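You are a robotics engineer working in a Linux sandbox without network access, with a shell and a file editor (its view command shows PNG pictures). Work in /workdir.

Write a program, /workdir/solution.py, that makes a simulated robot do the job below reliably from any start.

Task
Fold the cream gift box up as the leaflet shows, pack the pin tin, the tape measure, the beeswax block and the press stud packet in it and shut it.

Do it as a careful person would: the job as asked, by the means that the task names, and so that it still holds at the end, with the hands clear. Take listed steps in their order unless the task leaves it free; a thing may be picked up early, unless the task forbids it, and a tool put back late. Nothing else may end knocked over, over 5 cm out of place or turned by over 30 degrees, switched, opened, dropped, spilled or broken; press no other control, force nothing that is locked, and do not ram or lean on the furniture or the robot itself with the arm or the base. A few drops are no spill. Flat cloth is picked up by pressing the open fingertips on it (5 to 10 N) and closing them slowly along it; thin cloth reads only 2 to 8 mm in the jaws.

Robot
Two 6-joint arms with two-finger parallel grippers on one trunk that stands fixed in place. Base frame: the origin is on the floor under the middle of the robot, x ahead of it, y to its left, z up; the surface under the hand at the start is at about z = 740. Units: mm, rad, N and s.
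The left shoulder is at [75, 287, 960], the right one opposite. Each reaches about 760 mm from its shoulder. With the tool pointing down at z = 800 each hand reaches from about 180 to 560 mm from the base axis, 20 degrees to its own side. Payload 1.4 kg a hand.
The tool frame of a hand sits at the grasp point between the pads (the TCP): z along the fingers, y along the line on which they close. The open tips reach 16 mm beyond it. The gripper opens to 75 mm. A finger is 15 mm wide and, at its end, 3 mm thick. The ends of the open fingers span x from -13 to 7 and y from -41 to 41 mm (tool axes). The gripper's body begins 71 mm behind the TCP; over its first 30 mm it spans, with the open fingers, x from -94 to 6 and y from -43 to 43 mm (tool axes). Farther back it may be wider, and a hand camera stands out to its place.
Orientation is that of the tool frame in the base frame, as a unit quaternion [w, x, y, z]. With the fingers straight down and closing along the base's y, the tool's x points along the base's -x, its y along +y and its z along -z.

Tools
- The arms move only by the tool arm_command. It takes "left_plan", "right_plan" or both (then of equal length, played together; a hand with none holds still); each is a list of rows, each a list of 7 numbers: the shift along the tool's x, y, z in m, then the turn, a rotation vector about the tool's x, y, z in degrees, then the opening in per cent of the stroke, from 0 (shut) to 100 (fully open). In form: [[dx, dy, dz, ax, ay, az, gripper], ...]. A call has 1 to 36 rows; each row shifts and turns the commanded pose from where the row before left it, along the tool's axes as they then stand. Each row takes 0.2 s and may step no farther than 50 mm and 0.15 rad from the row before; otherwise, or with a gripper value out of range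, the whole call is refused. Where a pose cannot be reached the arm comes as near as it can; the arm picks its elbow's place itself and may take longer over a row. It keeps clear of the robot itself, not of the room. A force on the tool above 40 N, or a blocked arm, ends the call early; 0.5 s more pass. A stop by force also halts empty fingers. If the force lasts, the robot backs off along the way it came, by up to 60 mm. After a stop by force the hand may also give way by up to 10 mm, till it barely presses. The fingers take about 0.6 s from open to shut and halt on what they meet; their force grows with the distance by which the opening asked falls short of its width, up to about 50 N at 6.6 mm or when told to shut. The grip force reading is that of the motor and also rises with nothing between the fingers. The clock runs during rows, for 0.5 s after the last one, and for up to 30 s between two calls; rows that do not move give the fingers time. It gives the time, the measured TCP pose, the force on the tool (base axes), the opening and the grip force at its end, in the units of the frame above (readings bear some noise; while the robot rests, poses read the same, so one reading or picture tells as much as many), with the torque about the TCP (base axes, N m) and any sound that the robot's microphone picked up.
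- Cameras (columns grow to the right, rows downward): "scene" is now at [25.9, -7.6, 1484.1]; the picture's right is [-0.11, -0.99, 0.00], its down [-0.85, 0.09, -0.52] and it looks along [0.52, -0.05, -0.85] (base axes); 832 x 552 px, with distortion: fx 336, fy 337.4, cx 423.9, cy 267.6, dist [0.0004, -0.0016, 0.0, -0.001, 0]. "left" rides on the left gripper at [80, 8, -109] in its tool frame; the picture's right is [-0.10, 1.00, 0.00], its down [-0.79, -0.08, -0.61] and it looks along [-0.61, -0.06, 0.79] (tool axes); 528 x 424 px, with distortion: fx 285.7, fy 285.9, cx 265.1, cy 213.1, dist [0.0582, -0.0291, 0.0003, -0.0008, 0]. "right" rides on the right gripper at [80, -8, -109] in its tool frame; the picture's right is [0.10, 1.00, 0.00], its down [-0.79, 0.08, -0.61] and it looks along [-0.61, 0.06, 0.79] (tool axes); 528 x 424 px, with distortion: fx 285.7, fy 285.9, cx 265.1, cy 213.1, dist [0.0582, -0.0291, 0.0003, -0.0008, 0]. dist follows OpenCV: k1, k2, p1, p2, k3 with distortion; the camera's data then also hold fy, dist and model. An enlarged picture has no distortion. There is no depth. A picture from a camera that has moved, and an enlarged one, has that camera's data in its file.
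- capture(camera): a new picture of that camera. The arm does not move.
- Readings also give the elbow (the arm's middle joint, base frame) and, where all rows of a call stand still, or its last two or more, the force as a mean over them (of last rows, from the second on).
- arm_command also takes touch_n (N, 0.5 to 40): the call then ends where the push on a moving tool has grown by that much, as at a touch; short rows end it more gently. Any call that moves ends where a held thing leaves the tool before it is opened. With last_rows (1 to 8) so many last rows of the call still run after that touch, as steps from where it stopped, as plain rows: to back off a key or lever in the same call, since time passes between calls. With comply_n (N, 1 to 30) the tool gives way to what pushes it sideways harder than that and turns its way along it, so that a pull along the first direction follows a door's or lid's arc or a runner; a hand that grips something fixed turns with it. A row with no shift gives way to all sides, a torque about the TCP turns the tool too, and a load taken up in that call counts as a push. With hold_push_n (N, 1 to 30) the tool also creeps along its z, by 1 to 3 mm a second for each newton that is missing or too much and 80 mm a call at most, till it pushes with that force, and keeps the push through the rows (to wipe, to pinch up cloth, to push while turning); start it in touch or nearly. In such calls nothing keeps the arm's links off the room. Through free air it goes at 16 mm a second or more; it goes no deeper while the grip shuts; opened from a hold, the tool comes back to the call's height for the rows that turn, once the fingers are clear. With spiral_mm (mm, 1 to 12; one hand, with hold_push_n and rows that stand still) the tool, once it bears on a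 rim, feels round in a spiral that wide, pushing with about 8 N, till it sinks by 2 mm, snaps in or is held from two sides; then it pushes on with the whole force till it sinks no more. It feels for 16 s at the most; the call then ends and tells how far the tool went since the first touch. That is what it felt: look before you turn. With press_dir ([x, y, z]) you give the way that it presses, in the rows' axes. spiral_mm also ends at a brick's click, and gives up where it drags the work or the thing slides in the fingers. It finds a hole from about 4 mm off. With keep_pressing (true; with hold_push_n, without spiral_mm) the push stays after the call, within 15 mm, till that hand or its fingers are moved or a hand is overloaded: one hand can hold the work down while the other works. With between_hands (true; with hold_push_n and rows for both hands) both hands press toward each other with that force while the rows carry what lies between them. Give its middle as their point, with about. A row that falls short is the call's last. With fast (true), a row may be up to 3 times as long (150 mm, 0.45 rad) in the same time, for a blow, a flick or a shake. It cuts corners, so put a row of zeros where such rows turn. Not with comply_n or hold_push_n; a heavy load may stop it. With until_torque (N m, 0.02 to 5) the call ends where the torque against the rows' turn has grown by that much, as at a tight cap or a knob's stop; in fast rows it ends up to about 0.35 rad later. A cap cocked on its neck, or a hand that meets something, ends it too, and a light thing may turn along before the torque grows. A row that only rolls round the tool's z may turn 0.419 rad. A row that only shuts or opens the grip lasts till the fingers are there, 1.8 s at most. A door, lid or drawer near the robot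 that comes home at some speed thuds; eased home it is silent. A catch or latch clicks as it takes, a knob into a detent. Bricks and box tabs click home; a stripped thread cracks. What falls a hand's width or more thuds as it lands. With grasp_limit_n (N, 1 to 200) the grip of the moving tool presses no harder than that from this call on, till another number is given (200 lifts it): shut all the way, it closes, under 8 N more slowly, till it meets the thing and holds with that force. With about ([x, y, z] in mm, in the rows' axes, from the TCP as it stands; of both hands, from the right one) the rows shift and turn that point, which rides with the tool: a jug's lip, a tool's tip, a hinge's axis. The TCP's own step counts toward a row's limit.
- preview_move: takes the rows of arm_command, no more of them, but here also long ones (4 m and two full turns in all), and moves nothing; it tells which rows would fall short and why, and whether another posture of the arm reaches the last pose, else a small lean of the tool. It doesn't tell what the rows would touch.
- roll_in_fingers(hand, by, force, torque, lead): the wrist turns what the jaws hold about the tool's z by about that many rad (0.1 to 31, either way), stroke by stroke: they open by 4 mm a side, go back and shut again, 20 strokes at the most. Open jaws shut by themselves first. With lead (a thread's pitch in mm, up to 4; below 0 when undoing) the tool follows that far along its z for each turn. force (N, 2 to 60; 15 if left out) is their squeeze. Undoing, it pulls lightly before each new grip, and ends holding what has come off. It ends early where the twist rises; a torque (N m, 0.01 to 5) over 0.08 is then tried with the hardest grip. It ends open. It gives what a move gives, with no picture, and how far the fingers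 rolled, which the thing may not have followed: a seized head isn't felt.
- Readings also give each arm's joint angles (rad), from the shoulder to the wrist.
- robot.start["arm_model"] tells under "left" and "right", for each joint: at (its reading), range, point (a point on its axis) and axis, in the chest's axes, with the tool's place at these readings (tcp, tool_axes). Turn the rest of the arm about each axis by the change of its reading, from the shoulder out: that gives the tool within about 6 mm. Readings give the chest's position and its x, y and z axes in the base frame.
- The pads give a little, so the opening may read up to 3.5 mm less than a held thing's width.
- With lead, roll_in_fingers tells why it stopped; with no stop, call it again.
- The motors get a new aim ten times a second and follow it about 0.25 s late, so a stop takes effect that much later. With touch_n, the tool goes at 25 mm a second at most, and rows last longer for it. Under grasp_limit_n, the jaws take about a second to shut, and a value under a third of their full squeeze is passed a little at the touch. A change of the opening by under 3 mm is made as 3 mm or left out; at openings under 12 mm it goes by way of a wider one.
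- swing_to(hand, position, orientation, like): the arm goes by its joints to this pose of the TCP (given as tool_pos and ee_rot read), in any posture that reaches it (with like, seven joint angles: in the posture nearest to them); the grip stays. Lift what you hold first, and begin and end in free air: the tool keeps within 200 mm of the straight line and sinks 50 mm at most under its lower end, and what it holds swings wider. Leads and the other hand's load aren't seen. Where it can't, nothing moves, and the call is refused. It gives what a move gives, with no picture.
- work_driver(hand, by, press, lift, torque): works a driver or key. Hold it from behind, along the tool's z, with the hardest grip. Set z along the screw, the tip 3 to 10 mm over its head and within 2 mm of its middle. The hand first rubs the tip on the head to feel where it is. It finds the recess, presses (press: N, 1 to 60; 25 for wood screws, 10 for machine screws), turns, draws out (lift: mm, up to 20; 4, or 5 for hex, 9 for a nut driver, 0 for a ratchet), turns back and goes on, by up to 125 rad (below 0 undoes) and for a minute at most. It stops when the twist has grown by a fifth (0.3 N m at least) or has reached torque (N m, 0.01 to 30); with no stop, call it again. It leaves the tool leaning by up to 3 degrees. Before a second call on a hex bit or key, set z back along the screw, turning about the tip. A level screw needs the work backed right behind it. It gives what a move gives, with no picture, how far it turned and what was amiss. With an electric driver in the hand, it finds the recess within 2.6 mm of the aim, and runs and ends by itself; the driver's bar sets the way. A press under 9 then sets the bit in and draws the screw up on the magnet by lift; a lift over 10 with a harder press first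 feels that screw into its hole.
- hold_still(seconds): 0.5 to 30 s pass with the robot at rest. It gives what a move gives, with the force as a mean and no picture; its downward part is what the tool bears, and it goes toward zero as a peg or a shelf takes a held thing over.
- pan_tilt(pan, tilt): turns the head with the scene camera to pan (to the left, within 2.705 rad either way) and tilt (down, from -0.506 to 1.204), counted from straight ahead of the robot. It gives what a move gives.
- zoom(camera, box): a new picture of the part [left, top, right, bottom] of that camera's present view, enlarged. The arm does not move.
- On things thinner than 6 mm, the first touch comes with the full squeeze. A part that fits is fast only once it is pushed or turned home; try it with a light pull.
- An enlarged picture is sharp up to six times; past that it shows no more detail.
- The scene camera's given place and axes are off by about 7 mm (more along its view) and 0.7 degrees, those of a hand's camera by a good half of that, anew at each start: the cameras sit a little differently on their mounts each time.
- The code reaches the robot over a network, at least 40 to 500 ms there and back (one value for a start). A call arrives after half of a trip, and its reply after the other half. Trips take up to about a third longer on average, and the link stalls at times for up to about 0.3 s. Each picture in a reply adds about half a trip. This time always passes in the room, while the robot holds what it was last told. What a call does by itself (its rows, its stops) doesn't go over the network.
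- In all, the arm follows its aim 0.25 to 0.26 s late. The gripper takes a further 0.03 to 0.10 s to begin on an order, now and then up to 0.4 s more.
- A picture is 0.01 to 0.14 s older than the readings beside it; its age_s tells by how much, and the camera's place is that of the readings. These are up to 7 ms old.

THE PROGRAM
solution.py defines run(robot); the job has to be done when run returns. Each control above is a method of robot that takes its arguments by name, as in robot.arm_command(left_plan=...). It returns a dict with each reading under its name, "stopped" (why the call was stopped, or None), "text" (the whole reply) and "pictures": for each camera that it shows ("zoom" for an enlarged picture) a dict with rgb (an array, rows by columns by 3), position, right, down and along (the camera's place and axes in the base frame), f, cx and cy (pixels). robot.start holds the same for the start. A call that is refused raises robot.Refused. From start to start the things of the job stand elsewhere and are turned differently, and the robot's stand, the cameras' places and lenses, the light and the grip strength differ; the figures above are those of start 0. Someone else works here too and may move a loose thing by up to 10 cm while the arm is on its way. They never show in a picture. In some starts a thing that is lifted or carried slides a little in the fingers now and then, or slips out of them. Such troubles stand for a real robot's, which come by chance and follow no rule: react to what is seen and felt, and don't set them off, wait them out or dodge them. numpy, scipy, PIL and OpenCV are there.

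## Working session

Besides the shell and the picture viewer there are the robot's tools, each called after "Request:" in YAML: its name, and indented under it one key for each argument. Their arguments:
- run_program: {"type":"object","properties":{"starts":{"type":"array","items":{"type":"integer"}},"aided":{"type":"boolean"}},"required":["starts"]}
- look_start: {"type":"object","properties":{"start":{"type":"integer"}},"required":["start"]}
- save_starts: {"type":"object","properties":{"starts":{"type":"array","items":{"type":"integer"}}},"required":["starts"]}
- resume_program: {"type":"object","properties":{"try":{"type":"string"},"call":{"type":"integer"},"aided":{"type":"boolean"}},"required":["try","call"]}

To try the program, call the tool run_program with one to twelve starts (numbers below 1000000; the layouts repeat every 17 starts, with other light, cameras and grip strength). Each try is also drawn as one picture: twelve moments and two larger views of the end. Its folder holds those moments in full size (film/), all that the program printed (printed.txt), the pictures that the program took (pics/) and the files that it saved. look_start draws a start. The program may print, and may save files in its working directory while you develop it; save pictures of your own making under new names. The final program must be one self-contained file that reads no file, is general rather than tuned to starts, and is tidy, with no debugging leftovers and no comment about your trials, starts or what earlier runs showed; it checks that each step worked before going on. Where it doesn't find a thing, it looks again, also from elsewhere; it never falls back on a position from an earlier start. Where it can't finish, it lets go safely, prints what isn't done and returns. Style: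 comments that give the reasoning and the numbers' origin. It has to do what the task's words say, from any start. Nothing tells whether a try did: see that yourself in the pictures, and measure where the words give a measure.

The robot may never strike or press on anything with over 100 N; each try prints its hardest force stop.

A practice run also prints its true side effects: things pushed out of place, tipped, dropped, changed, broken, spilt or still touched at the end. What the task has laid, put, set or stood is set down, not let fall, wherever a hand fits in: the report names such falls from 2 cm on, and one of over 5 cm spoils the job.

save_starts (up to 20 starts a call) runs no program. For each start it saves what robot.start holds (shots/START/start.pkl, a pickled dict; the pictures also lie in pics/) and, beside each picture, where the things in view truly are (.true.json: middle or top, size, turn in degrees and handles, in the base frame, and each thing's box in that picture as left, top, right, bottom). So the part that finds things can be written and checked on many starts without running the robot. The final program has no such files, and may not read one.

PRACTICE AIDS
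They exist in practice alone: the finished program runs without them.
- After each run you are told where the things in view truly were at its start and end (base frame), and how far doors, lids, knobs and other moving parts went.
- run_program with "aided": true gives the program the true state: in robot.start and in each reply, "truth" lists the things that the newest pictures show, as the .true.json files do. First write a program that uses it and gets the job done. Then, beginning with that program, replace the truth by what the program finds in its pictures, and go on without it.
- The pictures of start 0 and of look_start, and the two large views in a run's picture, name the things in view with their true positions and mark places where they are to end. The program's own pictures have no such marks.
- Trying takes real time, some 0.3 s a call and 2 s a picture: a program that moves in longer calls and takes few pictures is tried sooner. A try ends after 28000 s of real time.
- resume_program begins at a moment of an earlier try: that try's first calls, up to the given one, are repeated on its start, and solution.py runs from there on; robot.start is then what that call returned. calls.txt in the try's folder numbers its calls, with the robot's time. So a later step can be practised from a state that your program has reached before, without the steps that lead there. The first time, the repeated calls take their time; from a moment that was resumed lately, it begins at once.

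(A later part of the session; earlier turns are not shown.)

```bash
cd /workdir; sed -n 1,380p dev/p5_fold.py
```

```text
# ---------------------------------------------------------------- folding the tray

WALL_HANDS = {"near": "right", "far": "left"}
FRONT_WALL = 77.2       # v of the middle of the double front wall


def rest_angle(peak):
    """Where a crease comes to rest after being bent to `peak` degrees: it springs back by about half."""
    return 0.55 * (peak - 7.5)


def crease_torque(degrees):
    """N mm per mm of crease that it takes to hold a crease which has been bent before."""
    return 0.008 * degrees + 0.14


class TrayFolder(Workplace):
    """Steps 2 to 5 of the leaflet. One hand pins the base down while the other folds."""

    def __init__(self, robot):
        super().__init__(robot)
        self.holder = None

    def hold(self, side, spot, R):
        """Pin the base to the table with shut fingertips, the wrist leant out of the other arm's way."""
        if self.holder == (side, spot):
            return
        self.release()
        for hand in SIDES:
            self.park(hand)
        self.look()
        if not self.placed(11, 5):
            self.slide_blank()
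        self.go(side, self.at((*spot, 110), R, 0))
        self.look()
        self.go(side, self.at((*spot, 110), R), self.at((*spot, 12), R), speed=15, settle=True)
        self.go(side, self.at((*spot, 3), R), speed=3)
        # 14 N outweigh the few newtons that a fold takes; the soft wrist gives out at about 18.
        self.go(side, self.at((*spot, 3), R, push=-14 * Z), speed=3)
        self.holder = side, spot
        self.look()

    def release(self):
        if self.holder:
            side, self.holder = self.holder[0], None
            p = self.arms[side].pose()[0]
            self.go(side, Way(p + 2 * Z, push=NO_PUSH), Way(p + 110 * Z), speed=20)
            self.park(side)

    def scoop(self, side, u, edge, rolls=(0, 0)):
        """Get a fingertip under an edge of the blank that lies flat on the table.

        The pad is pressed against the cut edge and raised, and friction takes the edge along, so that it stays
        some millimetres up. In a second stroke the finger lies down under it. `rolls` tilt the hand sideways,
        upright and lying down, where the reach or the robot's stand asks for that.
        """
        arm, s = self.arms[side], 1 if side == "right" else -1
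        pad, table = np.array([6.0 * (rolls[0] > 0), -30.0 * s, 16.0]), 0.0

        def way(beyond, z, lean=7):
            R = tool(0, lean, 90 * s) @ rot(Y, -np.interp(lean, [7, 30], rolls))
            return self.at((u, edge + s * beyond, table + z), R, 60, point=pad)

        def held_back():
            return s * (self.where(side, pad)[1] - edge) < beyond / 2 + 4 * (arm.way.p[2] > TABLE_Z + 20)

        self.go(side, way(-14, 80))
        # The soft arm is sent so far beyond the edge that it presses with 2.7 N, and its sag is made up for.
        give = arm.give(self.axes @ Y) @ self.axes
        beyond, sag = 4 + 2.7 * give[1], 0.5 * s * give[2] / give[1]
        raised, deeper = False, 0.0
        for _ in range(6):
            self.go(side, way(-9, 10), way(-8, 5), speed=8, settle=True)
            self.go(side, way(-6, -7), speed=2)
            # That felt for the table, which is not there where the blank overhangs it.
            table = np.clip(self.where(side, pad)[2], -4.5, table + 1)
            self.go(side, way(0, -3 - deeper), way(10, -2 - deeper), way(beyond, (beyond - 10) * sag - 1 - deeper),
                    speed=3)
            if not held_back():     # the pad has ridden over the edge
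                deeper += 1.5
            elif raised:
                break
            else:       # under about 15 degrees a crease springs back fully
                self.go(side, way(beyond, 12 + beyond * sag), way(beyond + 4, 24 + beyond * sag), speed=3, rest=0)
                raised = held_back()
            self.go(side, way(0, 24), way(-10, 22), speed=6, rest=0)
        else:
            raise Trouble("the fingertip does not catch the blank's edge")
        for far, z, lean in ((beyond, 1, 15), (beyond, 4, 30), (beyond, 6, 45), (beyond + 7, 8, 50), (32, 12, 50)):
            self.go(side, way(far, z + min(beyond, 15) * sag, lean), speed=1.5, spin=0.08, rest=0)

    def lift_wall(self, wall):
        """Start a side wall's crease by one of its ears, which is much easier to scoop up than the wall."""
        side = WALL_HANDS[wall]
        arm, s = self.arms[side], 1 if side == "right" else -1
        ear = "near back ear" if wall == "near" else "far front ear"
        raised, opened = self.frame(ear, {ear: 48}), self.angle(wall)     # so steep that the hand clears the table

        def way(slant, grip, above=0.0):
            return self.astride(raised, (-129 * s, -105 * s), 90 * s - slant, s, grip, above)

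        def lifted(degrees):
            return carried(held, raised, self.frame(ear, {ear: 48, wall: degrees}))

        def on_ear(z):
            return self.at((-107 * s, -118 * s, z), tool(0, 30, 90 * s), 0)

        self.doubt([wall, ear], 12)
        u, rolls = (-126, (0, -7)) if wall == "near" else (122, (10, 10))
        self.scoop(side, u, -136.3 * s, rolls)
        slant = next((slant for slant in range(6, -25, -3) if arm.can(way(slant, 16))), 0)
        self.go(side, *[way(slant, grip, grip / 2 - 1) for grip in (55, 40, 28, 16)], speed=5)
        self.go(side, way(slant, 16), speed=5)
        gripped = self.shut(side)
        if gripped:
            held = Way(*arm.pose(), 0, NO_PUSH)
            peak = next((a for a in range(52, 20, -2) if arm.can(lifted(a + 2))), 20)
            self.go(side, *map(lifted, np.linspace(opened, peak, 8)[1:]), speed=8, spin=0.1)
            gripped = arm.width > 0.5
            self.go(side, *map(lifted, np.linspace(peak, rest_angle(peak - 2), 4)[1:]), speed=8, spin=0.1)
            self.expect(wall, rest_angle(peak - 8), 2 if gripped else 8)
            self.expect(ear, 10, 6)
        self.go(side, Way(None, grip=24), rest=2)
        self.go(side, backed(arm.way, 45), backed(arm.way, 45, 20), speed=15)
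        if gripped:
            # An ear left over 28 degrees up would dig into the table and jam the wall, so it is smoothed down
            # again. That is done close to the wall's crease, which then bears almost nothing.
            self.go(side, on_ear(65), on_ear(42), speed=15, settle=True)
            self.go(side, on_ear(3), speed=6, rest=15)
            self.go(side, on_ear(80), speed=15)

    def push_wall(self, wall, peak):
        """Push a started side wall far over the base with one pad, and keep it there while the crease sets."""
        side, s = WALL_HANDS[wall], 1 if wall == "far" else -1
        arm = self.arms[side]

        def pad(grip):
            return np.array([7.0, grip / 2, 16.0])

        def way(out, z, push=(0, 0)):
            # Wide jaws keep the inner finger off the wall while that is low; narrow ones keep the hands apart.
            # The right hand leans toward the robot, away from the left one, as soon as the stand leaves room.
            grip, toward = 66 if out > -5 else 44, 90 * -s - np.interp(out, [20, 60], [20, 0] if s < 0 else [0, 0])
            return self.at((s * (96 + out), 25 * s, z), tool(-90 * s, 38 if s > 0 else 30, toward), grip,
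                           (s * push[0], 0, push[1]), pad(grip))

        def felt():
            """How far the pad has got, and the wall's angle that this tells."""
            now = self.where(side, pad(arm.grip))[[0, 2]] * [s, 1] - [96, 0]
            return now, np.degrees(np.arccos(min(1, (now[0] - 1) / 55))) if now[0] > 1 else bearing(now - [1, CARD])

        angle, force, bias, done = self.angle(wall), 0.5, np.zeros(2), []
        ears = [f"{wall} {end} ear" for end in ("front", "back")]
        self.doubt([wall, *ears], 30)
        out, z = 55 * cs(angle - 8)[0] + 9, np.clip(55 * cs(angle)[1] - 16, 5, 43)
        self.go(side, way(out, 85))
        self.go(side, way(out, z), speed=15, settle=True)
        if angle < 50:
            # Pressed on the wall's edge with 2.4 N, the pad takes it along its arc by friction.
            below, force = 55 * cs(angle)[1] - z, 2.4
            arc = [55 * cs(a) + [1, -below] for a in np.linspace(angle, 58, 6)]
            self.go(side, way(*arc[0]), *[way(*arc[0], (-part * force, 0)) for part in (0.3, 0.6, 1)], speed=4, rest=2)
            self.go(side, *[way(*spot, (-force, 0)) for spot in arc[1:]], speed=3)
            angle = felt()[1]
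        goal = angle
        for _ in range(20):
            # Up to the upright the pad rubs under the wall's edge; from there it bears 42 mm up the wall.
            before, goal = goal, min(angle + 13, peak)
            wanted = (np.array([55 * cs(goal)[0] + 1, np.clip(55 * cs(goal)[1] - 13, 5, 43)]) if goal < 90
                      else 42 * cs(goal) + [1, CARD])
            normal = cs(max(goal, 80) + 90)
            force += 0.02 * (goal - before)
            done.append((goal, way(*wanted + bias, force * normal)))
            self.go(side, done[-1][1], speed=8)
            # How far the pad lags tells the force that is missing.
            now, reached = felt()
            angle, lag, direction = max(angle, reached), wanted - now, self.axes @ [s * normal[0], 0, normal[1]]
            force = np.clip(force + 0.6 * (lag @ normal) / (direction @ arm.give(direction)), 0, 9)
            bias = np.clip(bias + 0.5 * (lag - normal * (lag @ normal)), -8, 8)
            if angle > peak - 2:
                break
        self.rig.wait(20 if wall == "near" else 30)     # gains 10 to 13 degrees; the far wall goes less far over
        back = [step._replace(p=step.p + 3 * Z) for goal, step in done[::-1] if goal > 100]
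        self.go(side, *back, way(0, 48), way(12, 85), speed=10)
        self.expect(wall, rest_angle(angle) + 10, 8)
        for ear in ears:
            self.expect(ear, -25, 15)       # the table has levered them outward

    def side_wall(self, wall):
        side, s, R = ("left", 1, tool(-20, 33, -65)) if wall == "near" else ("right", -1, tool(0, 28, 55))
        if wall == "far":
            self.goal = self.later_goal
        peak = 156
        for _ in range(7):
            self.hold(side, (30 * s, 45 * s), R)
            if self.angle(wall) < 9:
                self.lift_wall(wall)
            else:
                self.push_wall(wall, peak)
                peak = min(peak + 6, 170)
            self.park(WALL_HANDS[wall])
            self.look()
            # A wall that leans out would not stop the front wall.
            if self.angle(wall) > 87:
                return
        raise Trouble(f"the {wall} side wall does not stay up")

    def fold_ear(self, side, ear, peak, wait):
        """Sweep an ear in with the pads, then pinch it toward its wall so that it springs back to square."""
        wall, end, _ = ear.split()
        arm, su, sv = self.arms[side], 1 if wall == "far" else -1, 1 if end == "front" else -1

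        def way(spot, z, grip, finger, R, push=(0, 0)):
            """A pad (finger 1: the outer one) at a spot given outward from the corner, along v and inward along u."""
            return self.at((su * (96 + z * cs(self.angle(wall))[0] - spot[1]), sv * (77.3 + spot[0]), z), R, grip,
                           (-su * push[1], sv * push[0], 0), np.array([-6, finger * su * sv * grip / 2, 16]))

        def force(degrees, radius):
            return 62 * crease_torque(degrees) / radius * cs(degrees + 90)

        def low(spot, z, push=(0, 0)):
            # Tilted so that the pad's end touches first, but not toward the robot's stand while that is near.
            tilt = 6 if wall == "far" else np.interp(spot[1], [-40, -10], [0, -9])
            return way(spot, z, 70, 1, rot(Y, tilt) @ tool(-90 * sv, 38), push)

        def swept(degrees):
            # Past the corner the outer finger closes onto the wall's outside and takes the ear's pull.
            return way(38 * cs(degrees), 30, 62 if degrees < 105 else 38 * cs(degrees)[1] - 1, -1, R,
                       force(degrees, 38) * [1, degrees < 90])

        self.doubt([ear], 40)
        if self.angle(ear) < 40:
            # Pushed near its foot the ear folds; pushed at its top it would tip the wall.
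            spot = 30, min(-14, 59 * cs(self.angle(ear))[1] - 12)
            self.go(side, low(spot, 75))
            self.go(side, low(spot, 15), speed=15, settle=True)
            for stroke in ((-15, 0, 15, 30), (45, 60), (75, 90)):
                self.go(side, *[low(42 * cs(a), 15, force(a, 44)) for a in stroke], speed=6)
            self.go(side, *[low(42 * cs(a), 15) for a in (70, 50, 35)], low((40, 24), 75), speed=12)
        R = tool(-90 * sv, 33 if ear == "far front ear" else 30)
        self.expect(wall, 90, 1.5)
        self.go(side, way((50, 28), 75, 62, -1, R))
        self.go(side, way((50, 28), 30, 62, -1, R), speed=15, settle=True)
        for stroke in ((60, 75, 90, 104), (110,), (122, 135)):
            self.go(side, *map(swept, stroke), speed=6, rest=2)
        grips = np.linspace(arm.way.grip, 2 * CARD + 38 * np.tan(np.radians(180 - peak)), 4)[1:]
        self.go(side, *[way((-38, grip), 30, grip, -1, R, (-0.6, 0)) for grip in grips], speed=5, rest=3)
        self.rig.wait(wait)
        self.go(side, *[backed(swept(a), 0) for a in (135, 122, 110)], speed=8)
        # The outer finger keeps the wall upright till the ear has sprung back. A wall that leans out holds its ears'
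        # tips above the rim, where they would get under the inner wall and spoil its fold.
        self.go(side, way((14, 36), 30, 35, -1, R), speed=4)
        self.go(side, way((20, 36), 30, 62, -1, R), way((20, 36), 85, 62, -1, R), speed=10)
        self.expect(ear, 90, 15)

    def ear(self, ear):
        side = "left" if "front" in ear else "right"
        if side == "right":
            self.hold("left", (0, 60), tool(-20, 33, -65))
        else:
            self.hold("right", (-15, -45), tool(10, 28, 70))
        for peak, wait, least in ((161, 6, 84), (163, 8, 78), (165, 15, 72)):
            self.fold_ear(side, ear, peak, wait)
            self.park(side)
            self.look()
            # An ear that stands out over the next wall's crease would keep that wall down.
            if self.angle(ear) > least:
                return
        raise Trouble(f"the {ear} does not stay in")

    def front_way(self, v, z, lean, grip, finger, push=(0, 0), u=0):
        """A pad of the left hand (finger 1: the outer one) at the front wall, the jaws closing along v."""
        return self.at((u, v, z), tool(0, lean, -90), grip, (0, *push), np.array([0, finger * grip / 2, 16]))

    def inner_face(self, front, top, along):
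        """The v and z of a spot on the inner wall's underside, and the way to push it; `top` is its two creases."""
        R, t = self.frame("inner", {"front": front, "rim": top / 2, "inner": top / 2})
        return ((R @ [0, 139.4 + along, -CARD / 2] + t - self.origin) @ self.axes)[1:], (R[:, 2] @ self.axes)[1:]

    def start_front_wall(self):
        """Raise the front wall once, so that it stays half up and leaves room for the fingers behind it."""
        self.hold("right", (-15, -45), tool(10, 28, 70))
        for _ in range(4):
            self.doubt(["front"], 15)
            self.scoop("left", 0, 192.5)
            faces = {a: self.inner_face(a, a / 10, 25) for a in (15, 25, 35, 45, 55, 65, 72, 80)}
            self.go("left", *[self.front_way(*spot, 50, 60, 1, normal * (0.0225 * a + 0.2))
                              for a, (spot, normal) in faces.items()], speed=8)
            self.go("left", *[self.front_way(*faces[a][0], 50, 60, 1) for a in (72, 55, 35)],
                    self.front_way(200, 40, 50, 60, 1), self.front_way(200, 110, 45, 60, 1), speed=15)
            self.expect("front", 30, 14)
            self.park("left")
            self.look()
            if self.angle("front") > 22:
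                return
        raise Trouble("the front wall does not come up")

    def roll_inner_wall(self):
        """Push the front wall against the side walls, and roll the inner wall over the ears down to the floor."""
        arm, way = self.arms["left"], self.front_way
        if self.angle("rim") + self.angle("inner") < 50:
            self.go("left", way(200, 110, 45, 8, -1))
            self.go("left", way(200, 42, 45, 8, -1), way(185, 42, 45, 8, -1), speed=15, settle=True)
            faces = {a: self.inner_face(a, (a - 35) / 5.3, 30) for a in (35, 45, 57, 69, 80, 88)}
            self.go("left", *[way(*spot + [3, 0], 45, 8, -1, normal * (0.019 * a + 0.17))
                              for a, (spot, normal) in faces.items()], speed=6, rest=2)
            force, angle, goal = 2.0, 10, 10
        else:
            # Rolled before, it has sprung back to a shelf over the ears, which the open jaws come round.
            self.go("left", way(175, 110, 45, 74, 1))
            self.go("left", way(175, 60, 45, 74, 1), way(135, 28, 45, 74, 1), speed=15, settle=True)
            self.go("left", way(110, 28, 45, 74, 1), way(81, 30, 45, 74, 1, (-3, 0)), way(81, 40, 25, 52, 1, (-3, 0)),
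                    speed=5, rest=2)
            force, angle, goal = 3.5, 100, 100
        for _ in range(26):
            before, goal = goal, min(angle + 14, 135)
            force += 0.02 * (goal - before)
            (v, z), normal = self.inner_face(90, goal, 34)
            lean = np.interp(goal, [10, 90, 135], [45, 15, 0])
            # The outer finger comes down well outside the front wall, and closes onto it once it is past the top.
            outer = np.interp(goal, [104, 122], [89, 81])
            grip = np.clip((outer - v) / cs(lean)[0], 6, 60) if goal >= 85 else np.interp(goal, [10, 50], [8, 50])
            push = min(force * normal[0], -1.5), force * normal[1]
            self.go("left", way(v + 3 * (goal < 80), z, lean, grip, -1, push), speed=6)
            now = self.where("left", np.array([0, -arm.width / 2, 16]))[1:]
            angle = max(angle, bearing((now[1] - 57.5, 77.8 - now[0])) + 2)
            direction = self.axes @ np.r_[0, normal]
            force = np.clip(force + 0.6 * ((v, z) - now) @ normal / (direction @ arm.give(direction)), 0, 14)
            if angle > 122:
                break
        # Should the tabs not take, the creases spring back to about half of what they have been bent.
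        for crease, degrees in (("front", 48), ("rim", 0.4 * angle), ("inner", 0.45 * angle)):
            self.expect(crease, degrees, 15)
        if angle <= 122:
            raise Trouble("the inner wall does not roll over")
        for z, force in ((28, 7), (18, 8), (10, 8), (5, 8), (5, 12)):
            self.go("left", way(80, z, 0, 25, 1, (-1.5, -force)), speed=5, rest=2)
            if self.where("left")[2] < 8:
                break
        for grip in (20, 16, 12, 8, 4, 0):
            self.go("left", way(80, 5, 0, grip, 1, (-1.5, -2)), speed=5, rest=2)

    def lock_tabs(self):
        """Pinch the double wall so lightly that the inner layer can slide, and draw it down into the slots."""
        arm, way = self.arms["left"], self.front_way
        for u, squeeze in ((0, 7), (0, 12), (-35, 7), (35, 7)):
            self.rig.let_go("left", 14)
            self.go("left", way(85, 14, 0, 14, 1, u=u), speed=8, rest=2)
            self.go("left", way(FRONT_WALL, 14, 0, 0, 0, u=u), speed=8, rest=10, squeeze=squeeze)
            if not 4 < arm.width < 9:       # two layers of card and the ears between them
                break
            for force in (5, 9, 12, 15):
                if self.rig.clicks < 2:
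                    self.go("left", way(FRONT_WALL, 12, 0, 0, 0, (0, -force), u), speed=4, rest=3)
            if self.rig.clicks >= 2:
                break
        self.rig.let_go("left", 24)
        self.go("left", way(88, 10, 0, 24, 1, u=u), way(88, 90, 0, 24, 1, u=u), speed=15)

    def inner_wall(self):
        if self.rig.clicks < 2:
            self.hold("right", (-15, -45), tool(10, 28, 70))
            self.doubt(["front", "rim", "inner"], 25)
            self.roll_inner_wall()
            self.lock_tabs()
        if self.rig.clicks < 2:
            raise Trouble("the tabs have not clicked into their slots")
        for crease in CREASES:
            if crease in ("near", "far", "front", "rim", "inner") or "ear" in crease.split():
                self.expect(crease, 90, 1.5)
        self.release()
        self.park("left")
        self.look()


# ---------------------------------------------------------------- the lid

# For each panel of the lid: where the jaws take it and the fingers' heading, on the flat blank; how far it is
# bent, and for how long; the back wall's angle, and the tray's place at the beginning and at the end of that.
```

```bash
cd /workdir; cat dev/p6_run.py; cat dev/mk.py; python3 dev/mk.py 081_start4264 | head -40; cat /tmp/cap.py
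```

```text
# ---------------------------------------------------------------- the job

class Job(Packer, TrayFolder, LidFolder):

    def steps(self):
        """What is to be done, in the leaflet's order, with the packing before the lid is shut."""
        return [
            ("find the flat box", self.find_blank),
            ("calibrate the arms", self.calibrate),
            ("choose the place of work", self.choose_place),
            ("clear the place of work", self.clear_table),
            ("slide the box there", self.slide_blank),
            ("calibrate the arms there", self.calibrate),
            *[(f"fold up the {wall} side wall", partial(self.side_wall, wall)) for wall in ("near", "far")],
            *[(f"fold in the {wall} {end} ear", partial(self.ear, f"{wall} {end} ear"))
              for end in ("back", "front") for wall in ("near", "far")],
            ("fold up the front wall", self.start_front_wall),
            ("roll the inner wall over and lock its tabs", self.inner_wall),
            ("fold up the back wall with the lid", self.raise_lid),
            *[(f"fold in the lid's {panel}", partial(self.lid_panel, panel)) for panel in BENDS],
            ("set the tray ready for packing", self.set_tray_ready),
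            ("pack the four things", self.pack),
            ("shut the lid", self.shut_lid),
        ]

    def stand_back(self):
        """Set down what is carried, take all load off the box, and draw both hands out of it."""
        if self.still_held():
            way = self.arms["left"].way
            self.put(way.p[:2], way.R, 0.0, [way.p])
        self.holder, self.has_tray = None, False
        for side, arm in self.arms.items():
            self.rig.let_go(side, min(75, arm.width + 16))
        for side, arm in self.arms.items():
            if arm.way.p[2] < TABLE_Z + 110:
                ways = backed(arm.way, 40), backed(arm.way, 20, 20), backed(arm.way, 0, 40)
                self.go(side, next(filter(arm.can, ways), arm.way), speed=10)
            self.park(side)


def run(robot):
    job = Job(robot)
    steps = job.steps()
    for index, (name, step) in enumerate(steps):
        for _ in range(3):
            try:
                step()
                break
            except (Trouble, robot.Refused) as trouble:
                print(f"Trying to {name}: {trouble}")
            try:
                job.stand_back()
            except (Trouble, robot.Refused) as trouble:
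                print(f"Standing back: {trouble}")
        else:
            print("Not done: " + "; ".join(name for name, _ in steps[index:]))
            return
    print("The box is folded, packed and shut.")
#!/usr/bin/env python3
"""mk.py | mk.py final | mk.py RUN (list states) | mk.py RUN CALL [code] ; env LAST=step to stop before"""
import sys,pickle,glob,base64,ast,os
os.chdir('/workdir'); a=sys.argv[1:]
src='\n\n'.join(open(f).read().strip('\n')+'\n' for f in sorted(glob.glob('dev/p[1-6]_*.py')))
if a[:1]!=['final']:
    blob=None
    if a:
        d=(glob.glob(f'runs/{a[0]}')+glob.glob(f'runs/{a[0]}_*'))[0]; S=pickle.load(open(d+'/states.pkl','rb'))
        if len(a)==1: print(d,*[f'{k}:{v[0][:22]}' for k,v in S.items()],sep=' | '); sys.exit()
        blob=base64.b64encode(S[int(a[1])][1]).decode(); print(d,a[1],S[int(a[1])][0])
    src+=f"\nBLOB={blob!r}\nCODE={(a[2] if len(a)>2 else None)!r}\nLAST={os.environ.get('LAST')}\nEXTRA={(open(os.environ['EXTRA']).read() if 'EXTRA' in os.environ else None)!r}\n"+open('dev/wrap.py').read()
ast.parse(src); open('solution.py','w').write(src); print('built',len(src.split('\n')),'lines')
runs/081_start4264 | 0:find the flat box | 5:calibrate the arms | 28:choose the place of wo | 29:clear the place of wor | 30:pick | 42:put | 54:pick | 65:put | 79:pick | 85:put | 96:pick | 107:put | 120:slide the box there | 158:calibrate the arms the | 179:fold up the near side  | 187:lift_wall | 232:push_wall | 248:fold up the far side w | 260:lift_wall | 297:lift_wall | 339:lift_wall | 374:lift_wall | 409:lift_wall | 451:lift_wall | 496:push_wall | 518:fold in the near back  | 530:fold_ear | 551:fold in the far back e | 575:fold in the near front | 587:fold_ear | 611:fold_ear | 635:fold_ear | 659:stand_back | 665:fold in the near front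 | 674:fold_ear | 698:fold_ear | 722:fold_ear | 746:stand_back | 752:fold in the near front | 892:stand_back
G['cap']=125
```

```bash
cd /workdir; cat dev/wrap.py | head -80; echo "G['cap']=200" > /tmp/cap.py; EXTRA=/tmp/cap.py python3 dev/mk.py 081_start4264 120 'job.slide_blank(); job.hold("left",(30,45),tool(-20,33,-65)); job.lift_wall("near"); job.park("right"); job.look(); print("NEAR",job.angle("near")); job.start_front_wall(); print("FRONT",job.angle("front"))'
```

```text
# ================================================================ dev wrapper
import base64, pickle, sys, time, traceback
np.set_printoptions(precision=1, suppress=True, linewidth=250)
TN={'back wall':'back','front wall':'front','right side':'near','left side':'far','wall top':'rim','inner wall':'inner','right back ear':'near back ear','right front ear':'near front ear','left back ear':'far back ear','left front ear':'far front ear','right lid wing':'near wing','left lid wing':'far wing','lid':'lid','lid flap':'flap'}
SHORT={k:(''.join(w[0] for w in k.split()) if ' ' in k else k) for k in CREASES}
LOGF=open('log.txt','w'); STATES={}; LOOKS=[]; G={}
def log(*a): print(*a,file=LOGF,flush=True)
_print=print
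def print(*a,**k):
    _print(*a,**k)
    if 'file' not in k: log('PRINT',*a)
class Spy:
    def __init__(s,r,n): s.r,s.n,s.t,s.ang,s.place,s.things,s.pending=r,n,0,{},None,{},None; s.take(r.start)
    def take(s,r):
        s.t=r.get('t') or s.t; ch={}
        for t in r.get('truth',[]):
            if t['name']=='cream gift box': s.place=np.array([*t['centre'][:2],t['yaw']%360-180,t['tilt']])
            elif 'now' in t:
                k=TN[t['name'][15:]]
                if abs(t['now']-s.ang.get(k,0))>0.7: ch[k]=s.ang[k]=t['now']
            elif t['name'] in ITEMS: s.things[t['name']]=t
        return ch
    def flush(s):
        if s.pending is None: return
        (k,kw,r,who,ch),s.pending=s.pending,None; job=G.get('job'); o=''
        for h in SIDES:
            if h+'_plan' in kw:
                a=job.arms[h]; A=job.axes; o+=f"{h[0].upper()}{job.where(h).round().astype(int)} e{(a.pose()[0]-a.way.p)@A} f{a.way.push@A if a.way.push.any() else ''} w{a.width:.1f} "
        txt=[l[:150] for l in r.get('text','').split('\n') if l.strip() and not l.startswith(('t:','left_','right_','chest','head','truth','picture','left joints','right joints','stops so far'))] if k in('arm_command','hold_still') else []
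        log(s.n,f'{s.t:.0f}',who,k if k!='arm_command' else '',o,*[f'{SHORT[c]}={v:.0f}' for c,v in ch.items()],*txt)
    def __getattr__(s,k):
        f=getattr(s.r,k)
        if k in('Refused','start'): return f
        def g(**kw):
            s.flush(); fr=sys._getframe(1)
            while fr.f_code.co_name in('move','go','settle','wait','picture','zoom','shut','let_go','<listcomp>','<dictcomp>'): fr=fr.f_back
            if s.n>G.get('cap',1e9): raise RuntimeError('cap')
            r=f(**kw); s.n+=1; s.pending=(k,kw,r,fr.f_code.co_name,s.take(r)); return r
        return g
def enc(o):
    if isinstance(o,(Way,Sighting)): return ('@'+type(o).__name__,tuple(o))
    if isinstance(o,View): return ('@View',dict({k:v for k,v in o.__dict__.items() if k in('camera','f','centre','dist','p','R')},rgb=np.zeros((*o.rgb.shape[:2],0))))
    if isinstance(o,Arm): return ('@Arm',enc(o.__dict__))
    if isinstance(o,dict): return {k:enc(v) for k,v in o.items()}
    return o
def dec(o):
    if isinstance(o,dict): return {k:dec(v) for k,v in o.items()}
    if isinstance(o,tuple) and o and isinstance(o[0],str) and o[0].startswith('@'):
        c=globals()[o[0][1:]]
        if c in(Way,Sighting): return c(*o[1])
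        n=c.__new__(c); n.berth=32.0; n.__dict__.update(dec(o[1])); return n
    return o
def snap(job): return pickle.dumps((enc({k:v for k,v in job.__dict__.items() if k not in('robot','rig','est')}),job.est.x,job.est.P,job.rig.clicks,G.get('step',0),job.robot.n,job.robot.ang))
def restore(job,robot,blob):
    d,x,P,clicks,G['first'],n,ang=pickle.loads(blob); job.__dict__.update(dec(d)); job.robot=robot; robot.n=n; robot.ang=dict(ang,**robot.ang)
    job.rig=Rig.__new__(Rig); job.rig.robot,job.rig.arms,job.rig.clicks=robot,job.arms,clicks; job.est=Estimate(job.rig); job.est.x,job.est.P=x,P; job.est.seen=x[FOLDS].copy(); job.__dict__.setdefault('later_goal',job.goal); job.__dict__.setdefault('friction',dict.fromkeys(SIDES,1.5))
_Job=Job
class Job(_Job):
    def __init__(s,robot):
        G['job']=s
        if BLOB: restore(s,robot,base64.b64decode(BLOB))
        else: _Job.__init__(s,robot)
    def steps(s):
        def wrap(i,name,f):
            def g():
                G['step']=i; s.robot.flush(); log(f'== STEP {i} {name} (call {s.robot.n}, cpu {time.process_time():.0f})'); STATES[s.robot.n]=(name,snap(s))
                try: f()
                except Exception: s.robot.flush(); log(traceback.format_exc(limit=-4)); raise
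            return name,g
        out=[wrap(i,*x) for i,x in enumerate(_Job.steps(s))][G.get('first',0):LAST]
        if CODE: out[0]=wrap(G.get('first',0),'custom',lambda:exec(CODE,globals(),{'job':s}))
        return out
    def look(s):
        sp=s.robot; spread=np.sqrt(np.diag(s.est.P))[FOLDS]; before=s.est.x[FOLDS].copy()
        try: _Job.look(s)
        finally:
            sp.flush(); o=f'   LOOK {s.place*[1,1,57.3]}'
            if sp.place is not None: o+=f' d{s.place*[1,1,57.3]-sp.place[:3]}'+(f' tilt{sp.place[3]}' if sp.place[3] else '')
runs/081_start4264 120 slide the box there
built 2087 lines
```

```bash
cd /workdir; echo "G['cap']=300" > /tmp/cap.py; LAST=5 EXTRA=/tmp/cap.py python3 dev/mk.py 081_start4264 120 'job.slide_blank(); job.hold("left",(30,45),tool(-20,33,-65)); job.lift_wall("near"); job.park("right"); job.look(); print("NEAR",job.angle("near")); job.start_front_wall(); print("FRONT",job.angle("front"))'
```

```text
runs/081_start4264 120 slide the box there
built 2087 lines
```

Request:
resume_program:
  try: "081_start4264"
  call: 120
  aided: true

```text
start 4264: the program crashed; ended at 548 s after 181 calls; force stops 0; side effects: kit box is still touched; picture: runs/088_start4264/film.png
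truly, at the start (base frame, mm): cream gift box middle [483.0, -303.0, 741.0], turned 168.0 degrees; pin tin middle [528.0, 36.0, 749.0], turned 21.0 degrees; cream gift box inside top [483.0, -304.0, 742.0], turned 168.0 degrees; tape measure middle [499.0, 123.0, 750.0], turned -104.0 degrees; beeswax block middle [403.0, 155.0, 749.0], turned 100.0 degrees; press stud packet middle [610.0, 56.0, 749.0], turned 31.0 degrees; cream gift box right front ear middle [385.0, -173.0, 741.0], turned to -0.0 degrees (shut 90.0, open 0.0); cream gift box right side middle [363.0, -277.0, 741.0], turned to 0.0 degrees (shut 90.0, open 0.0); cream gift box front wall middle [506.0, -198.0, 741.0], turned to -0.0 degrees (shut 90.0, open 0.0); cream gift box wall top middle [512.0, -169.0, 741.0], turned to -0.0 degrees (shut 90.0, open 0.0); cream gift box inner wall middle [518.0, -140.0, 741.0], turned to -0.0 degrees (shut 90.0, open 0.0); cream gift box right back ear middle [341.0, -382.0, 741.0], turned to 0.0 degrees (shut 90.0, open 0.0); cream gift box back wall middle [461.0, -408.0, 741.0], turned to -0.0 degrees (shut 90.0, open 0.0); cream gift box left front ear middle [626.0, -224.0, 741.0], turned to -0.0 degrees (shut 90.0, open 0.0); cream gift box left side middle [604.0, -328.0, 741.0], turned to 0.0 degrees (shut 90.0, open 0.0); cream gift box right lid wing middle [327.0, -489.0, 741.0], turned to 0.0 degrees (shut 90.0, open 0.0)
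truly, at the end (base frame, mm): cream gift box middle [383.0, -107.0, 741.0], turned -172.0 degrees; pin tin middle [332.0, 212.0, 749.0], turned 18.0 degrees; cream gift box inside top [383.0, -108.0, 742.0], turned -172.0 degrees; tape measure middle [501.0, 157.0, 750.0], turned -108.0 degrees; beeswax block middle [431.0, 205.0, 749.0], turned 165.0 degrees; press stud packet middle [546.0, 223.0, 749.0], turned 81.0 degrees; cream gift box right back ear middle [276.0, -230.0, 741.0], turned to 0.0 degrees (shut 90.0, open 0.0); cream gift box front wall middle [368.0, -1.0, 741.0], turned to 0.0 degrees (shut 90.0, open 0.0); cream gift box wall top middle [364.0, 29.0, 741.0], turned to -0.0 degrees (shut 90.0, open 0.0); cream gift box right side middle [261.0, -124.0, 741.0], turned to -0.0 degrees (shut 90.0, open 0.0); cream gift box left front ear middle [490.0, 16.0, 741.0], turned to 0.0 degrees (shut 90.0, open 0.0); cream gift box left side middle [505.0, -89.0, 741.0], turned to 0.0 degrees (shut 90.0, open 0.0); cream gift box right lid wing middle [301.0, -335.0, 741.0], turned to 0.1 degrees (shut 90.0, open 0.0); cream gift box inner wall middle [360.0, 58.0, 741.0], turned to -0.0 degrees (shut 90.0, open 0.0); cream gift box back wall middle [398.0, -213.0, 741.0], turned to 0.0 degrees (shut 90.0, open 0.0); cream gift box right front ear middle [246.0, -19.0, 741.0], turned to 0.0 degrees (shut 90.0, open 0.0)
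truly, parts that move: cream gift box right front ear turns from 90 (shut) to 0 (open) degrees: -0 at the start, -0 to -0 on the way, 0 at the end; cream gift box right side turns from 90 (shut) to 0 (open) degrees: 0 at the start, 0 to 0 on the way, -0 at the end; cream gift box front wall turns from 90 (shut) to 0 (open) degrees: -0 at the start, -0 to -0 on the way, 0 at the end; cream gift box wall top turns from 90 (shut) to 0 (open) degrees: -0 at the start, -0 to -0 on the way, -0 at the end; cream gift box inner wall turns from 90 (shut) to 0 (open) degrees: -0 at the start, -0 to -0 on the way, -0 at the end; cream gift box right back ear turns from 90 (shut) to 0 (open) degrees: 0 at the start, 0 to 3.1 on the way, 0 at the end; cream gift box back wall turns from 90 (shut) to 0 (open) degrees: -0 at the start, -0 to -0 on the way, 0 at the end; cream gift box left front ear turns from 90 (shut) to 0 (open) degrees: -0 at the start, -0 to -0 on the way, 0 at the end
Trying to custom: the fingertip does not catch the blank's edge
calls 301 t 548 cpu 9
Traceback (most recent call last):
  File "solution.py", line 2084, in run
    try: _run(sp)
         ~~~~^^^^
  File "solution.py", line 1947, in run
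    step()
    ~~~~^^
  File "solution.py", line 2032, in g
    try: f()
         ~^^
  File "solution.py", line 2036, in <lambda>
    if CODE: out[0]=wrap(G.get('first',0),'custom',lambda:exec(CODE,globals(),{'job':s}))
                                                          ~~~~^^^^^^^^^^^^^^^^^^^^^^^^^^
  File "<string>", line 1, in <module>
  File "solution.py", line 2053, in g
    s.robot.flush(); log(f'-- {name}',*[x for x in a if isinstance(x,(str,int))],f'(call {s.robot.n})'); STATES.setdefault(s.robot.n,(name,snap(s))); return f(s,*a,**k)
                                                                                                                                                             ~^^^^^^^^^^
  File "solution.py", line 1365, in lift_wall
    self.scoop(side, u, -136.3 * s, rolls)
    ~~~~~~~~~~^^^^^^^^^^^^^^^^^^^^^^^^^^^^
  File "solution.py", line 1341, in scoop
    self.go(side, way(0, 24), way(-10, 22), speed=6, rest=0)
    ~~~~~~~^^^^^^^^^^^^^^^^^^^^^^^^^^^^^^^^^^^^^^^^^^^^^^^^^
  File "solution.py", line 869, in go
    self.rig.move(**{side: list(ways)}, **options)
    ~~~~~~~~~~~~~^^^^^^^^^^^^^^^^^^^^^^^^^^^^^^^^^
  File "solution.py", line 269, in move
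    reply = self.note(self.robot.arm_command(**{side + "_plan": r for side, r in rows.items()}, **limit))
                      ~~~~~~~~~~~~~~~~~~~~~~^^^^^^^^^^^^^^^^^^^^^^^^^^^^^^^^^^^^^^^^^^^^^^^^^^^^^^^^^^^^
  File "solution.py", line 2002, in g
    if s.n>G.get('cap',1e9): raise RuntimeError('cap')
                             ^^^^^^^^^^^^^^^^^^^^^^^^^
RuntimeError: cap
```

```bash
cd /workdir; cut -c1-190 runs/088_start4264/log.txt | head -130
```

```text
== STEP 4 custom (call 120, cpu 1)
121 218 slide_blank  R[ -2 -39 108] e[-2.1  0.8 -1.8] f w0.0 
122 218 look zoom 
   LOOK [ 483.7 -308.2  -12.3] d[ 0.7 -5.2 -0.3]
123 221 slide_blank  R[  1 -40  13] e[0.7 0.2 3.3] f w0.0 
124 222 slide_blank  R[  1 -40  12] e[1.1 0.2 1.9] f w0.0 
125 223 slide_blank  R[  0 -39  10] e[-0.5  0.6 -0. ] f w0.0 
126 225 slide_blank  R[ -7 -39   1] e[-7.2  1.1 -0.9] f[ 0.  0. -5.] w0.0 
127 227 drag  R[-23 -19   1] e[ 2.1 -1.5  1.3] f[-1.   1.2 -5. ] w0.0 
128 229 drag  R[-41   3   1] e[ 2.2 -1.4  1.3] f[-1.2  1.3 -5. ] w0.0 
129 231 drag  R[-60  26   1] e[0.3 0.4 1.2] f[-1.3  1.6 -5. ] w0.0 
130 233 drag  R[-77  47   1] e[1.  0.4 1.4] f[-1.3  1.6 -5. ] w0.0 
131 235 drag  R[-97  69   2] e[-0.6  1.   1.5] f[-1.3  1.6 -5. ] w0.0 
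132 237 drag  R[-112   89    1] e[ 1.9 -0.7  1.4] f[-1.2  1.5 -5. ] w0.0 
133 239 drag  R[-131  112    2] e[1.1 0.7 1.9] f[-1.4  1.6 -5. ] w0.0 
134 241 drag  R[-149  133    2] e[0.5 0.7 2.2] f[-1.4  1.6 -5. ] w0.0 
135 241 look zoom 
136 241 look zoom 
   LOOK [ 412.7 -170.2   -9.1] d[ 0.7 -5.2 -0.1]
137 245 slide_blank  R[-49  13 113] e[ 1.  -2.9  0.6] f w0.0 
138 248 slide_blank  R[ -64 -329  219] e[-1.6 -4.9 -1.4] f w75.1 
139 248 look zoom 
   LOOK [ 412.2 -170.    -9.2] d[ 0.2 -5.  -0.2]
140 254 slide_blank  L[ -3  52 112] e[-3.4 -3.2  1.7] f w0.0 R[   0 -211  108] e[ 0.3 -0.6 -2.5] f w0.0 
141 254 look zoom 
   LOOK [ 412.2 -170.    -9.2] d[ 0.2 -5.  -0.2]
142 257 slide_blank  L[-3 53 11] e[-3.1 -2.5  1.2] f w0.0 R[  -1 -211    8] e[-1.5 -0.6 -1.9] f w0.0 
143 258 slide_blank  L[ 1 54 12] e[ 0.7 -0.5  2. ] f w0.0 R[   1 -210   10] e[ 0.8  0.3 -0.2] f w0.0 
144 259 slide_blank  L[ 1 54 12] e[ 1.  -0.9  2.3] f w0.0 
145 260 slide_blank  L[ 2 53 12] e[ 2.1 -1.5  2. ] f w0.0 
146 262 slide_blank  L[-2 58  2] e[-2.3  3.1  0.1] f[ 0.  0. -5.] w0.0 R[  -5 -210    1] e[-5.2  0.5 -0.7] f[ 0.  0. -5.] w0.0 
147 264 drag  L[-17  73   2] e[ 5.  -2.2  0.7] f[-1.1  1.  -5. ] w0.0 R[   4 -193    1] e[-0.9 -2.3  0.9] f[ 1.   1.9 -5. ] w0.0 
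148 266 drag  L[-40  93   2] e[2.  1.3 0.6] f[-1.5  1.2 -5. ] w0.0 R[  13 -168    1] e[-1.6  1.3  0.9] f[ 1.   2.2 -5. ] w0.0 
149 268 drag  L[-59 108   2] e[2.7 0.5 0.6] f[-1.6  1.2 -5. ] w0.0 R[  22 -148    1] e[-4.1 -2.5  0.9] f[ 1.1  2.1 -5. ] w0.0 
150 269 drag  L[-62 107   1] e[ 0.3 -0.1  0.3] f[-0.9  0.3 -5. ] w0.0 R[  22 -147    1] e[-4.1 -1.   0.9] f[ 2.1  1.9 -5. ] w0.0 
151 271 drag  L[-58 112   2] e[3.1 4.1 0.5] f[ 0.4  0.8 -5. ] w0.0 R[  24 -148    1] e[-2.2 -2.   0.9] f[ 1.9  1.3 -5. ] w0.0 
152 272 drag  L[-72  93   2] e[ -9.3 -13.    1. ] f[-1.1 -1.6 -5. ] w0.0 R[  24 -148    1] e[-2.5 -3.1  0.5] f[ 0.4  2.3 -5. ] w0.0 
153 273 drag  L[-64 105   1] e[-1.5 -1.4 -0. ] f[ 0.3  0.4 -5. ] w0.0 R[  25 -145    1] e[-1.3 -1.1  0.6] f[ 0.9  2.5 -5. ] w0.0 
154 273 look zoom 
   LOOK [ 405.5 -126.6    0.1] d[ 0.5 -4.6  0.1]
155 277 slide_blank  L[-41  68 113] e[-1.5 -3.   2. ] f w0.0 R[  10 -192  113] e[ 1.6 -1.5  1.7] f w0.0 
156 280 slide_blank  L[-76 509 218] e[-1.3  2.7 -1.8] f w75.1 R[-109 -353  219] e[-2.4  0.1 -0.7] f w74.8 
157 280 look zoom 
   LOOK [ 405.4 -126.5    0.1] d[ 0.4 -4.5  0.1]
158 285 slide_blank  L[ -2  56 109] e[-2.4  0.6 -0.7] f w0.0 R[   0 -209  109] e[ 0.4  0.8 -1. ] f w0.0 
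159 285 look zoom 
   LOOK [ 405.5 -126.5    0.1] d[ 0.5 -4.5  0.1]
160 288 slide_blank  L[-2 52 10] e[-1.5 -2.7 -0. ] f w0.0 R[  -3 -209    8] e[-3.5  1.1 -2. ] f w0.0 
161 290 slide_blank  L[ 0 51 10] e[ 0. -4.  0.] f w0.0 R[  -3 -209    8] e[-3.4  1.4 -1.7] f w0.0 
162 291 slide_blank  L[ 2 53 10] e[ 1.7 -2.3  0.1] f w0.0 R[  -3 -210    9] e[-2.8 -0.  -1.1] f w0.0 
163 292 slide_blank  L[-1 58  8] e[-0.5  2.7 -1.8] f w0.0 R[   0 -210   10] e[-0.  -0.1  0.2] f w0.0 
164 293 slide_blank  L[-3 61  1] e[-3.2  5.9 -0.7] f[ 0.  0. -5.] w0.0 R[  -7 -209    1] e[-7.   0.6 -0.8] f[ 0.  0. -5.] w0.0 
165 295 drag  L[-15  65   2] e[ 5.  -3.4  1.5] f[-0.9  0.4 -5. ] w0.0 R[  12 -187    4] e[12.2 13.7  3.6] f[ 2.1  2.8 -5. ] w0.0 
166 297 drag  L[-33  73   2] e[ 4.2 -3.5  1.5] f[-1.3  0.7 -5. ] w0.0 R[   6 -189    1] e[0.7 1.4 0.8] f[-1.3 -0.8 -5. ] w0.0 
167 299 drag  L[-34  75   1] e[ 2.7 -1.9  1.1] f[-1.6  1.1 -5. ] w0.0 R[   6 -190    1] e[0.8 1.1 0.8] f[-0.  -0.7 -5. ] w0.0 
168 300 drag  L[-36  75   2] e[ 1.3 -1.5  1.2] f[-1.7  0.6 -5. ] w0.0 R[   7 -190    1] e[1.5 1.8 1.1] f[-0.2 -0.4 -5. ] w0.0 
169 300 look zoom 
   LOOK [ 394.9 -122.6    1.3] d[ 0.9 -4.6 -0.7]
170 303 drag  L[-50  81   1] e[-2.6  0.8  0.8] f[-2.2  0.8 -5. ] w0.0 R[  20 -182    1] e[-9.5 -5.9  0.5] f[ 1.2  1.2 -5. ] w0.0 
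171 304 drag  L[-38  79   5] e[ 8.6 -1.2  3.9] f[ 1.4 -0.4 -5. ] w0.0 R[  39 -173    2] e[8.7 4.3 1.5] f[ 2.3  1.4 -5. ] w0.0 
172 306 drag  L[-52  84   1] e[-2.6  3.3  0.8] f[-1.4  0.2 -5. ] w0.0 R[  38 -175    1] e[8.2 2.  0.6] f[-1.8 -0.6 -5. ] w0.0 
173 307 drag  L[-51  84   2] e[-1.5  4.9  1.1] f[ 0.8 -0.5 -5. ] w0.0 R[  37 -175    1] e[7.8 1.3 0.6] f[-2.5 -0.6 -5. ] w0.0 
174 309 drag  L[-44  74   3] e[ 5.4 -4.6  2.3] f[ 1.  -0.9 -5. ] w0.0 R[  37 -174    1] e[7.6 1.7 0.6] f[-3.1 -0.7 -5. ] w0.0 
175 309 look zoom 
   LOOK [ 399.7 -112.2    5. ] d[ 0.7 -4.2 -0. ]
176 313 slide_blank  L[-42  66 115] e[ 3.2 -1.2  2. ] f w0.0 R[  21 -181  112] e[0.8 4.7 1.6] f w0.0 
177 316 slide_blank  L[-27 497 218] e[-0.1  0.8 -2. ] f w75.1 R[-131 -356  223] e[0.2 1.5 2.8] f w74.8 
178 316 look zoom 
   LOOK [ 397.9 -112.3    4.8] d[-0.1 -4.3 -0.2]
179 321 slide_blank  L[ -1  54 110] e[-1.1 -0.8  0.5] f w0.0 R[   1 -211  110] e[ 0.8 -0.8  0.1] f w0.0 
180 321 look zoom 
   LOOK [ 397.9 -112.3    4.8] d[-0.1 -4.3 -0.2]
181 324 slide_blank  L[-1 56 10] e[-1.1  1.2 -0.3] f w0.0 R[  -1 -210    9] e[-1.1 -0.  -1. ] f w0.0 
182 325 slide_blank  L[-3 55 11] e[-2.6  0.1  0.6] f w0.0 
183 326 slide_blank  L[-3 54 10] e[-2.6 -0.6 -0.1] f w0.0 R[   2 -211   11] e[ 1.7 -0.5  0.7] f w0.0 
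184 328 slide_blank  L[ 2 55 10] e[ 2.5 -0.5  0.1] f w0.0 R[  -1 -211    9] e[-0.8 -0.5 -1.4] f w0.0 
185 329 slide_blank  L[-1 58  2] e[-0.6  3.1 -0.5] f[ 0.  0. -5.] w0.0 R[  -6 -210    1] e[-6.   0.5 -0.8] f[ 0.  0. -5.] w0.0 
186 331 drag  L[-17  60   2] e[ 4.8 -1.1  1.5] f[-0.9  0.1 -5. ] w0.0 R[  10 -190    4] e[12.6 15.3  3.3] f[ 2.5  2.8 -5. ] w0.0 
187 333 drag  L[-21  61   2] e[ 0.9 -0.9  1.3] f[-1.3  0.3 -5. ] w0.0 R[   4 -195    1] e[ 6.  11.3  0.9] f[-1.  -1.2 -5. ] w0.0 
188 334 drag  L[-21  61   2] e[ 0.3 -0.5  1. ] f[-0.3  0.3 -5. ] w0.0 R[  -1 -206    1] e[0. 1. 1.] f[-1.5 -2.6 -5. ] w0.0 
189 334 look zoom 
   LOOK [ 386.8 -114.5    5.6] d[-0.2 -3.5 -0.4]
190 336 drag  L[-15  65   2] e[ 3.9 -1.6  1.4] f[-1.3  0.6 -5. ] w0.0 R[  20 -196    1] e[1.9 1.9 1.2] f[ 2.7  1.5 -5. ] w0.0 
191 338 drag  L[-16  66   2] e[ 2.9 -1.   1.1] f[-1.7  0.7 -5. ] w0.0 R[  19 -198    1] e[1.1 0.8 0.9] f[-1.3 -1.3 -5. ] w0.0 
192 339 drag  L[-15  65   2] e[ 3.  -1.5  1. ] f[-1.5  0.5 -5. ] w0.0 R[  19 -198    1] e[1.5 0.7 0.8] f[-0.9 -0.3 -5. ] w0.0 
193 341 drag  L[-18  67   2] e[ 1.3 -0.6  1.3] f[-1.7  0.9 -5. ] w0.0 R[  19 -198    1] e[2.1 0.9 0.9] f[-0.9 -0.2 -5. ] w0.0 
194 341 look zoom 
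   LOOK [ 386.2 -111.8    7.2] d[ 0.2 -3.8  0.2]
195 343 drag  L[-24  66   2] e[-1.3 -0.2  0.8] f[-2.4  0.5 -5. ] w0.0 R[  24 -195    2] e[3.9 2.1 1.4] f[ 2.7  1.5 -5. ] w0.0 
196 345 drag  L[-16  70   2] e[6.6 4.  0.8] f[ 0.7  0.1 -5. ] w0.0 R[  22 -197    1] e[1.4 0.2 0.5] f[-2.3 -1.3 -5. ] w0.0 
197 346 drag  L[-36  60   2] e[-9.8 -4.7  0.9] f[-1.7 -1.1 -5. ] w0.0 R[  23 -197    1] e[2.6 0.1 1. ] f[-0.9 -0.2 -5. ] w0.0 
198 348 drag  L[-32  61   1] e[-6.6 -2.3  0.3] f[ 0.4  0.2 -5. ] w0.0 R[  16 -197    1] e[-3.2  0.4  1.3] f[-1.8 -0.2 -5. ] w0.0 
199 349 drag  L[-28  63   2] e[-2.7 -0.9  0.5] f[ 1.5  0.8 -5. ] w0.0 R[  39 -199    8] e[18.9 -1.8  8.1] f[ 2.5 -0.3 -5. ] w0.0 
200 349 look zoom 
   LOOK [ 388.7 -109.3    7.3] d[-0.3 -3.3 -0.7]
201 353 slide_blank  L[-29  57 115] e[ 1.4 -4.2  3.4] f w0.0 R[  36 -200  119] e[0.2 1.8 0.6] f w0.0 
202 356 slide_blank  L[  5 496 216] e[ 1.1  3.1 -4. ] f w75.1 R[-139 -357  221] e[-3.5 -1.   0.5] f w75.1 
203 356 look zoom 
   LOOK [ 389.8 -108.8    7.2] d[-0.2 -3.8  0.2]
204 361 slide_blank  L[ -3  53 107] e[-3.2 -2.2 -3.1] f w0.0 R[  -1 -209  111] e[-1.   1.2  0.6] f w0.0 
205 361 look zoom 
   LOOK [ 389.9 -108.9    7.1] d[-0.1 -3.9  0.1]
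206 364 slide_blank  L[-2 53  9] e[-2.1 -1.6 -1. ] f w0.0 R[  -1 -209   11] e[-1.   0.6  0.7] f w0.0 
207 366 slide_blank  L[ 2 56 10] e[ 2.4  0.8 -0.5] f w0.0 
208 367 slide_blank  L[ 1 55 10] e[ 0.9 -0.2  0.1] f w0.0 
209 368 slide_blank  L[-3 59  1] e[-2.8  3.4 -0.7] f[ 0.  0. -5.] w0.0 R[  -7 -209    1] e[-7.1  0.5 -0.9] f[ 0.  0. -5.] w0.0 
210 370 drag  L[-14  57   2] e[-0.1 -1.   1.5] f[-2.4 -0.1 -5. ] w0.0 R[  -7 -209    2] e[-2.3  0.6  1.4] f[ 0.7 -0.1 -5. ] w0.0 
211 370 look zoom 
   LOOK [ 389.1 -108.9    7.3] d[ 0.1 -3.9  0.3]
212 372 drag  L[-23  55   2] e[ 0.2 -1.4  1.3] f[-2.3 -0.2 -5. ] w0.0 R[  -7 -209    2] e[-2.5  0.4  1.1] f[ 0.9 -0.1 -5. ] w0.0 
213 372 look zoom 
   LOOK [ 388.5 -109.     7.5] d[-0.5 -3.  -0.5]
214 374 drag  L[-34  52   2] e[-2.9 -1.3  1.3] f[-2.3 -0.3 -5. ] w0.0 R[   0 -210    2] e[ 4.3 -0.9  1.6] f[ 1.  -0.1 -5. ] w0.0 
215 376 drag  L[-32  53   2] e[-0.6 -0.8  1. ] f[ 1.5  0.7 -5. ] w0.0 R[  -3 -210    2] e[ 2.1 -1.1  0.8] f[-1.1  0.2 -5. ] w0.0 
216 376 look zoom 
   LOOK [ 381.3 -111.2    8.3] d[-0.7 -3.2 -0.7]
217 380 slide_blank  L[-23  53 115] e[ 0.6 -2.3  3.5] f w0.0 R[   3 -208  114] e[2.  0.  2.8] f w0.0 
218 383 slide_blank  L[ 23 494 221] e[3.1 0.4 1.3] f w74.8 R[-137 -353  221] e[-2.9  0.3  1.1] f w74.8 
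219 383 look zoom 
   LOOK [ 380.7 -111.3    8.5] d[-1.3 -3.3  0.5]
220 383 look zoom 
   LOOK [ 380.8 -111.3    8.4] d[-1.2 -3.3  0.4]
221 388 hold  L[ 30  43 111] e[ 0.4 -1.9  1.3] f w0.0 
222 388 look zoom 
   LOOK [ 380.9 -111.3    8.4] d[-1.1 -3.3  0.4]
223 392 hold  L[27 44 10] e[-2.5 -0.8 -1.9] f w0.0 
224 393 hold  L[30 45 10] e[-0.5 -0.2 -1.6] f w0.0 
225 394 hold  L[29 46 10] e[-0.8  1.3 -2.2] f w0.0 
226 395 hold  L[29 47 10] e[-1.   1.7 -2.3] f w0.0 
227 397 hold  L[29 47  2] e[-1.5  1.8 -0.6] f w0.0 
```

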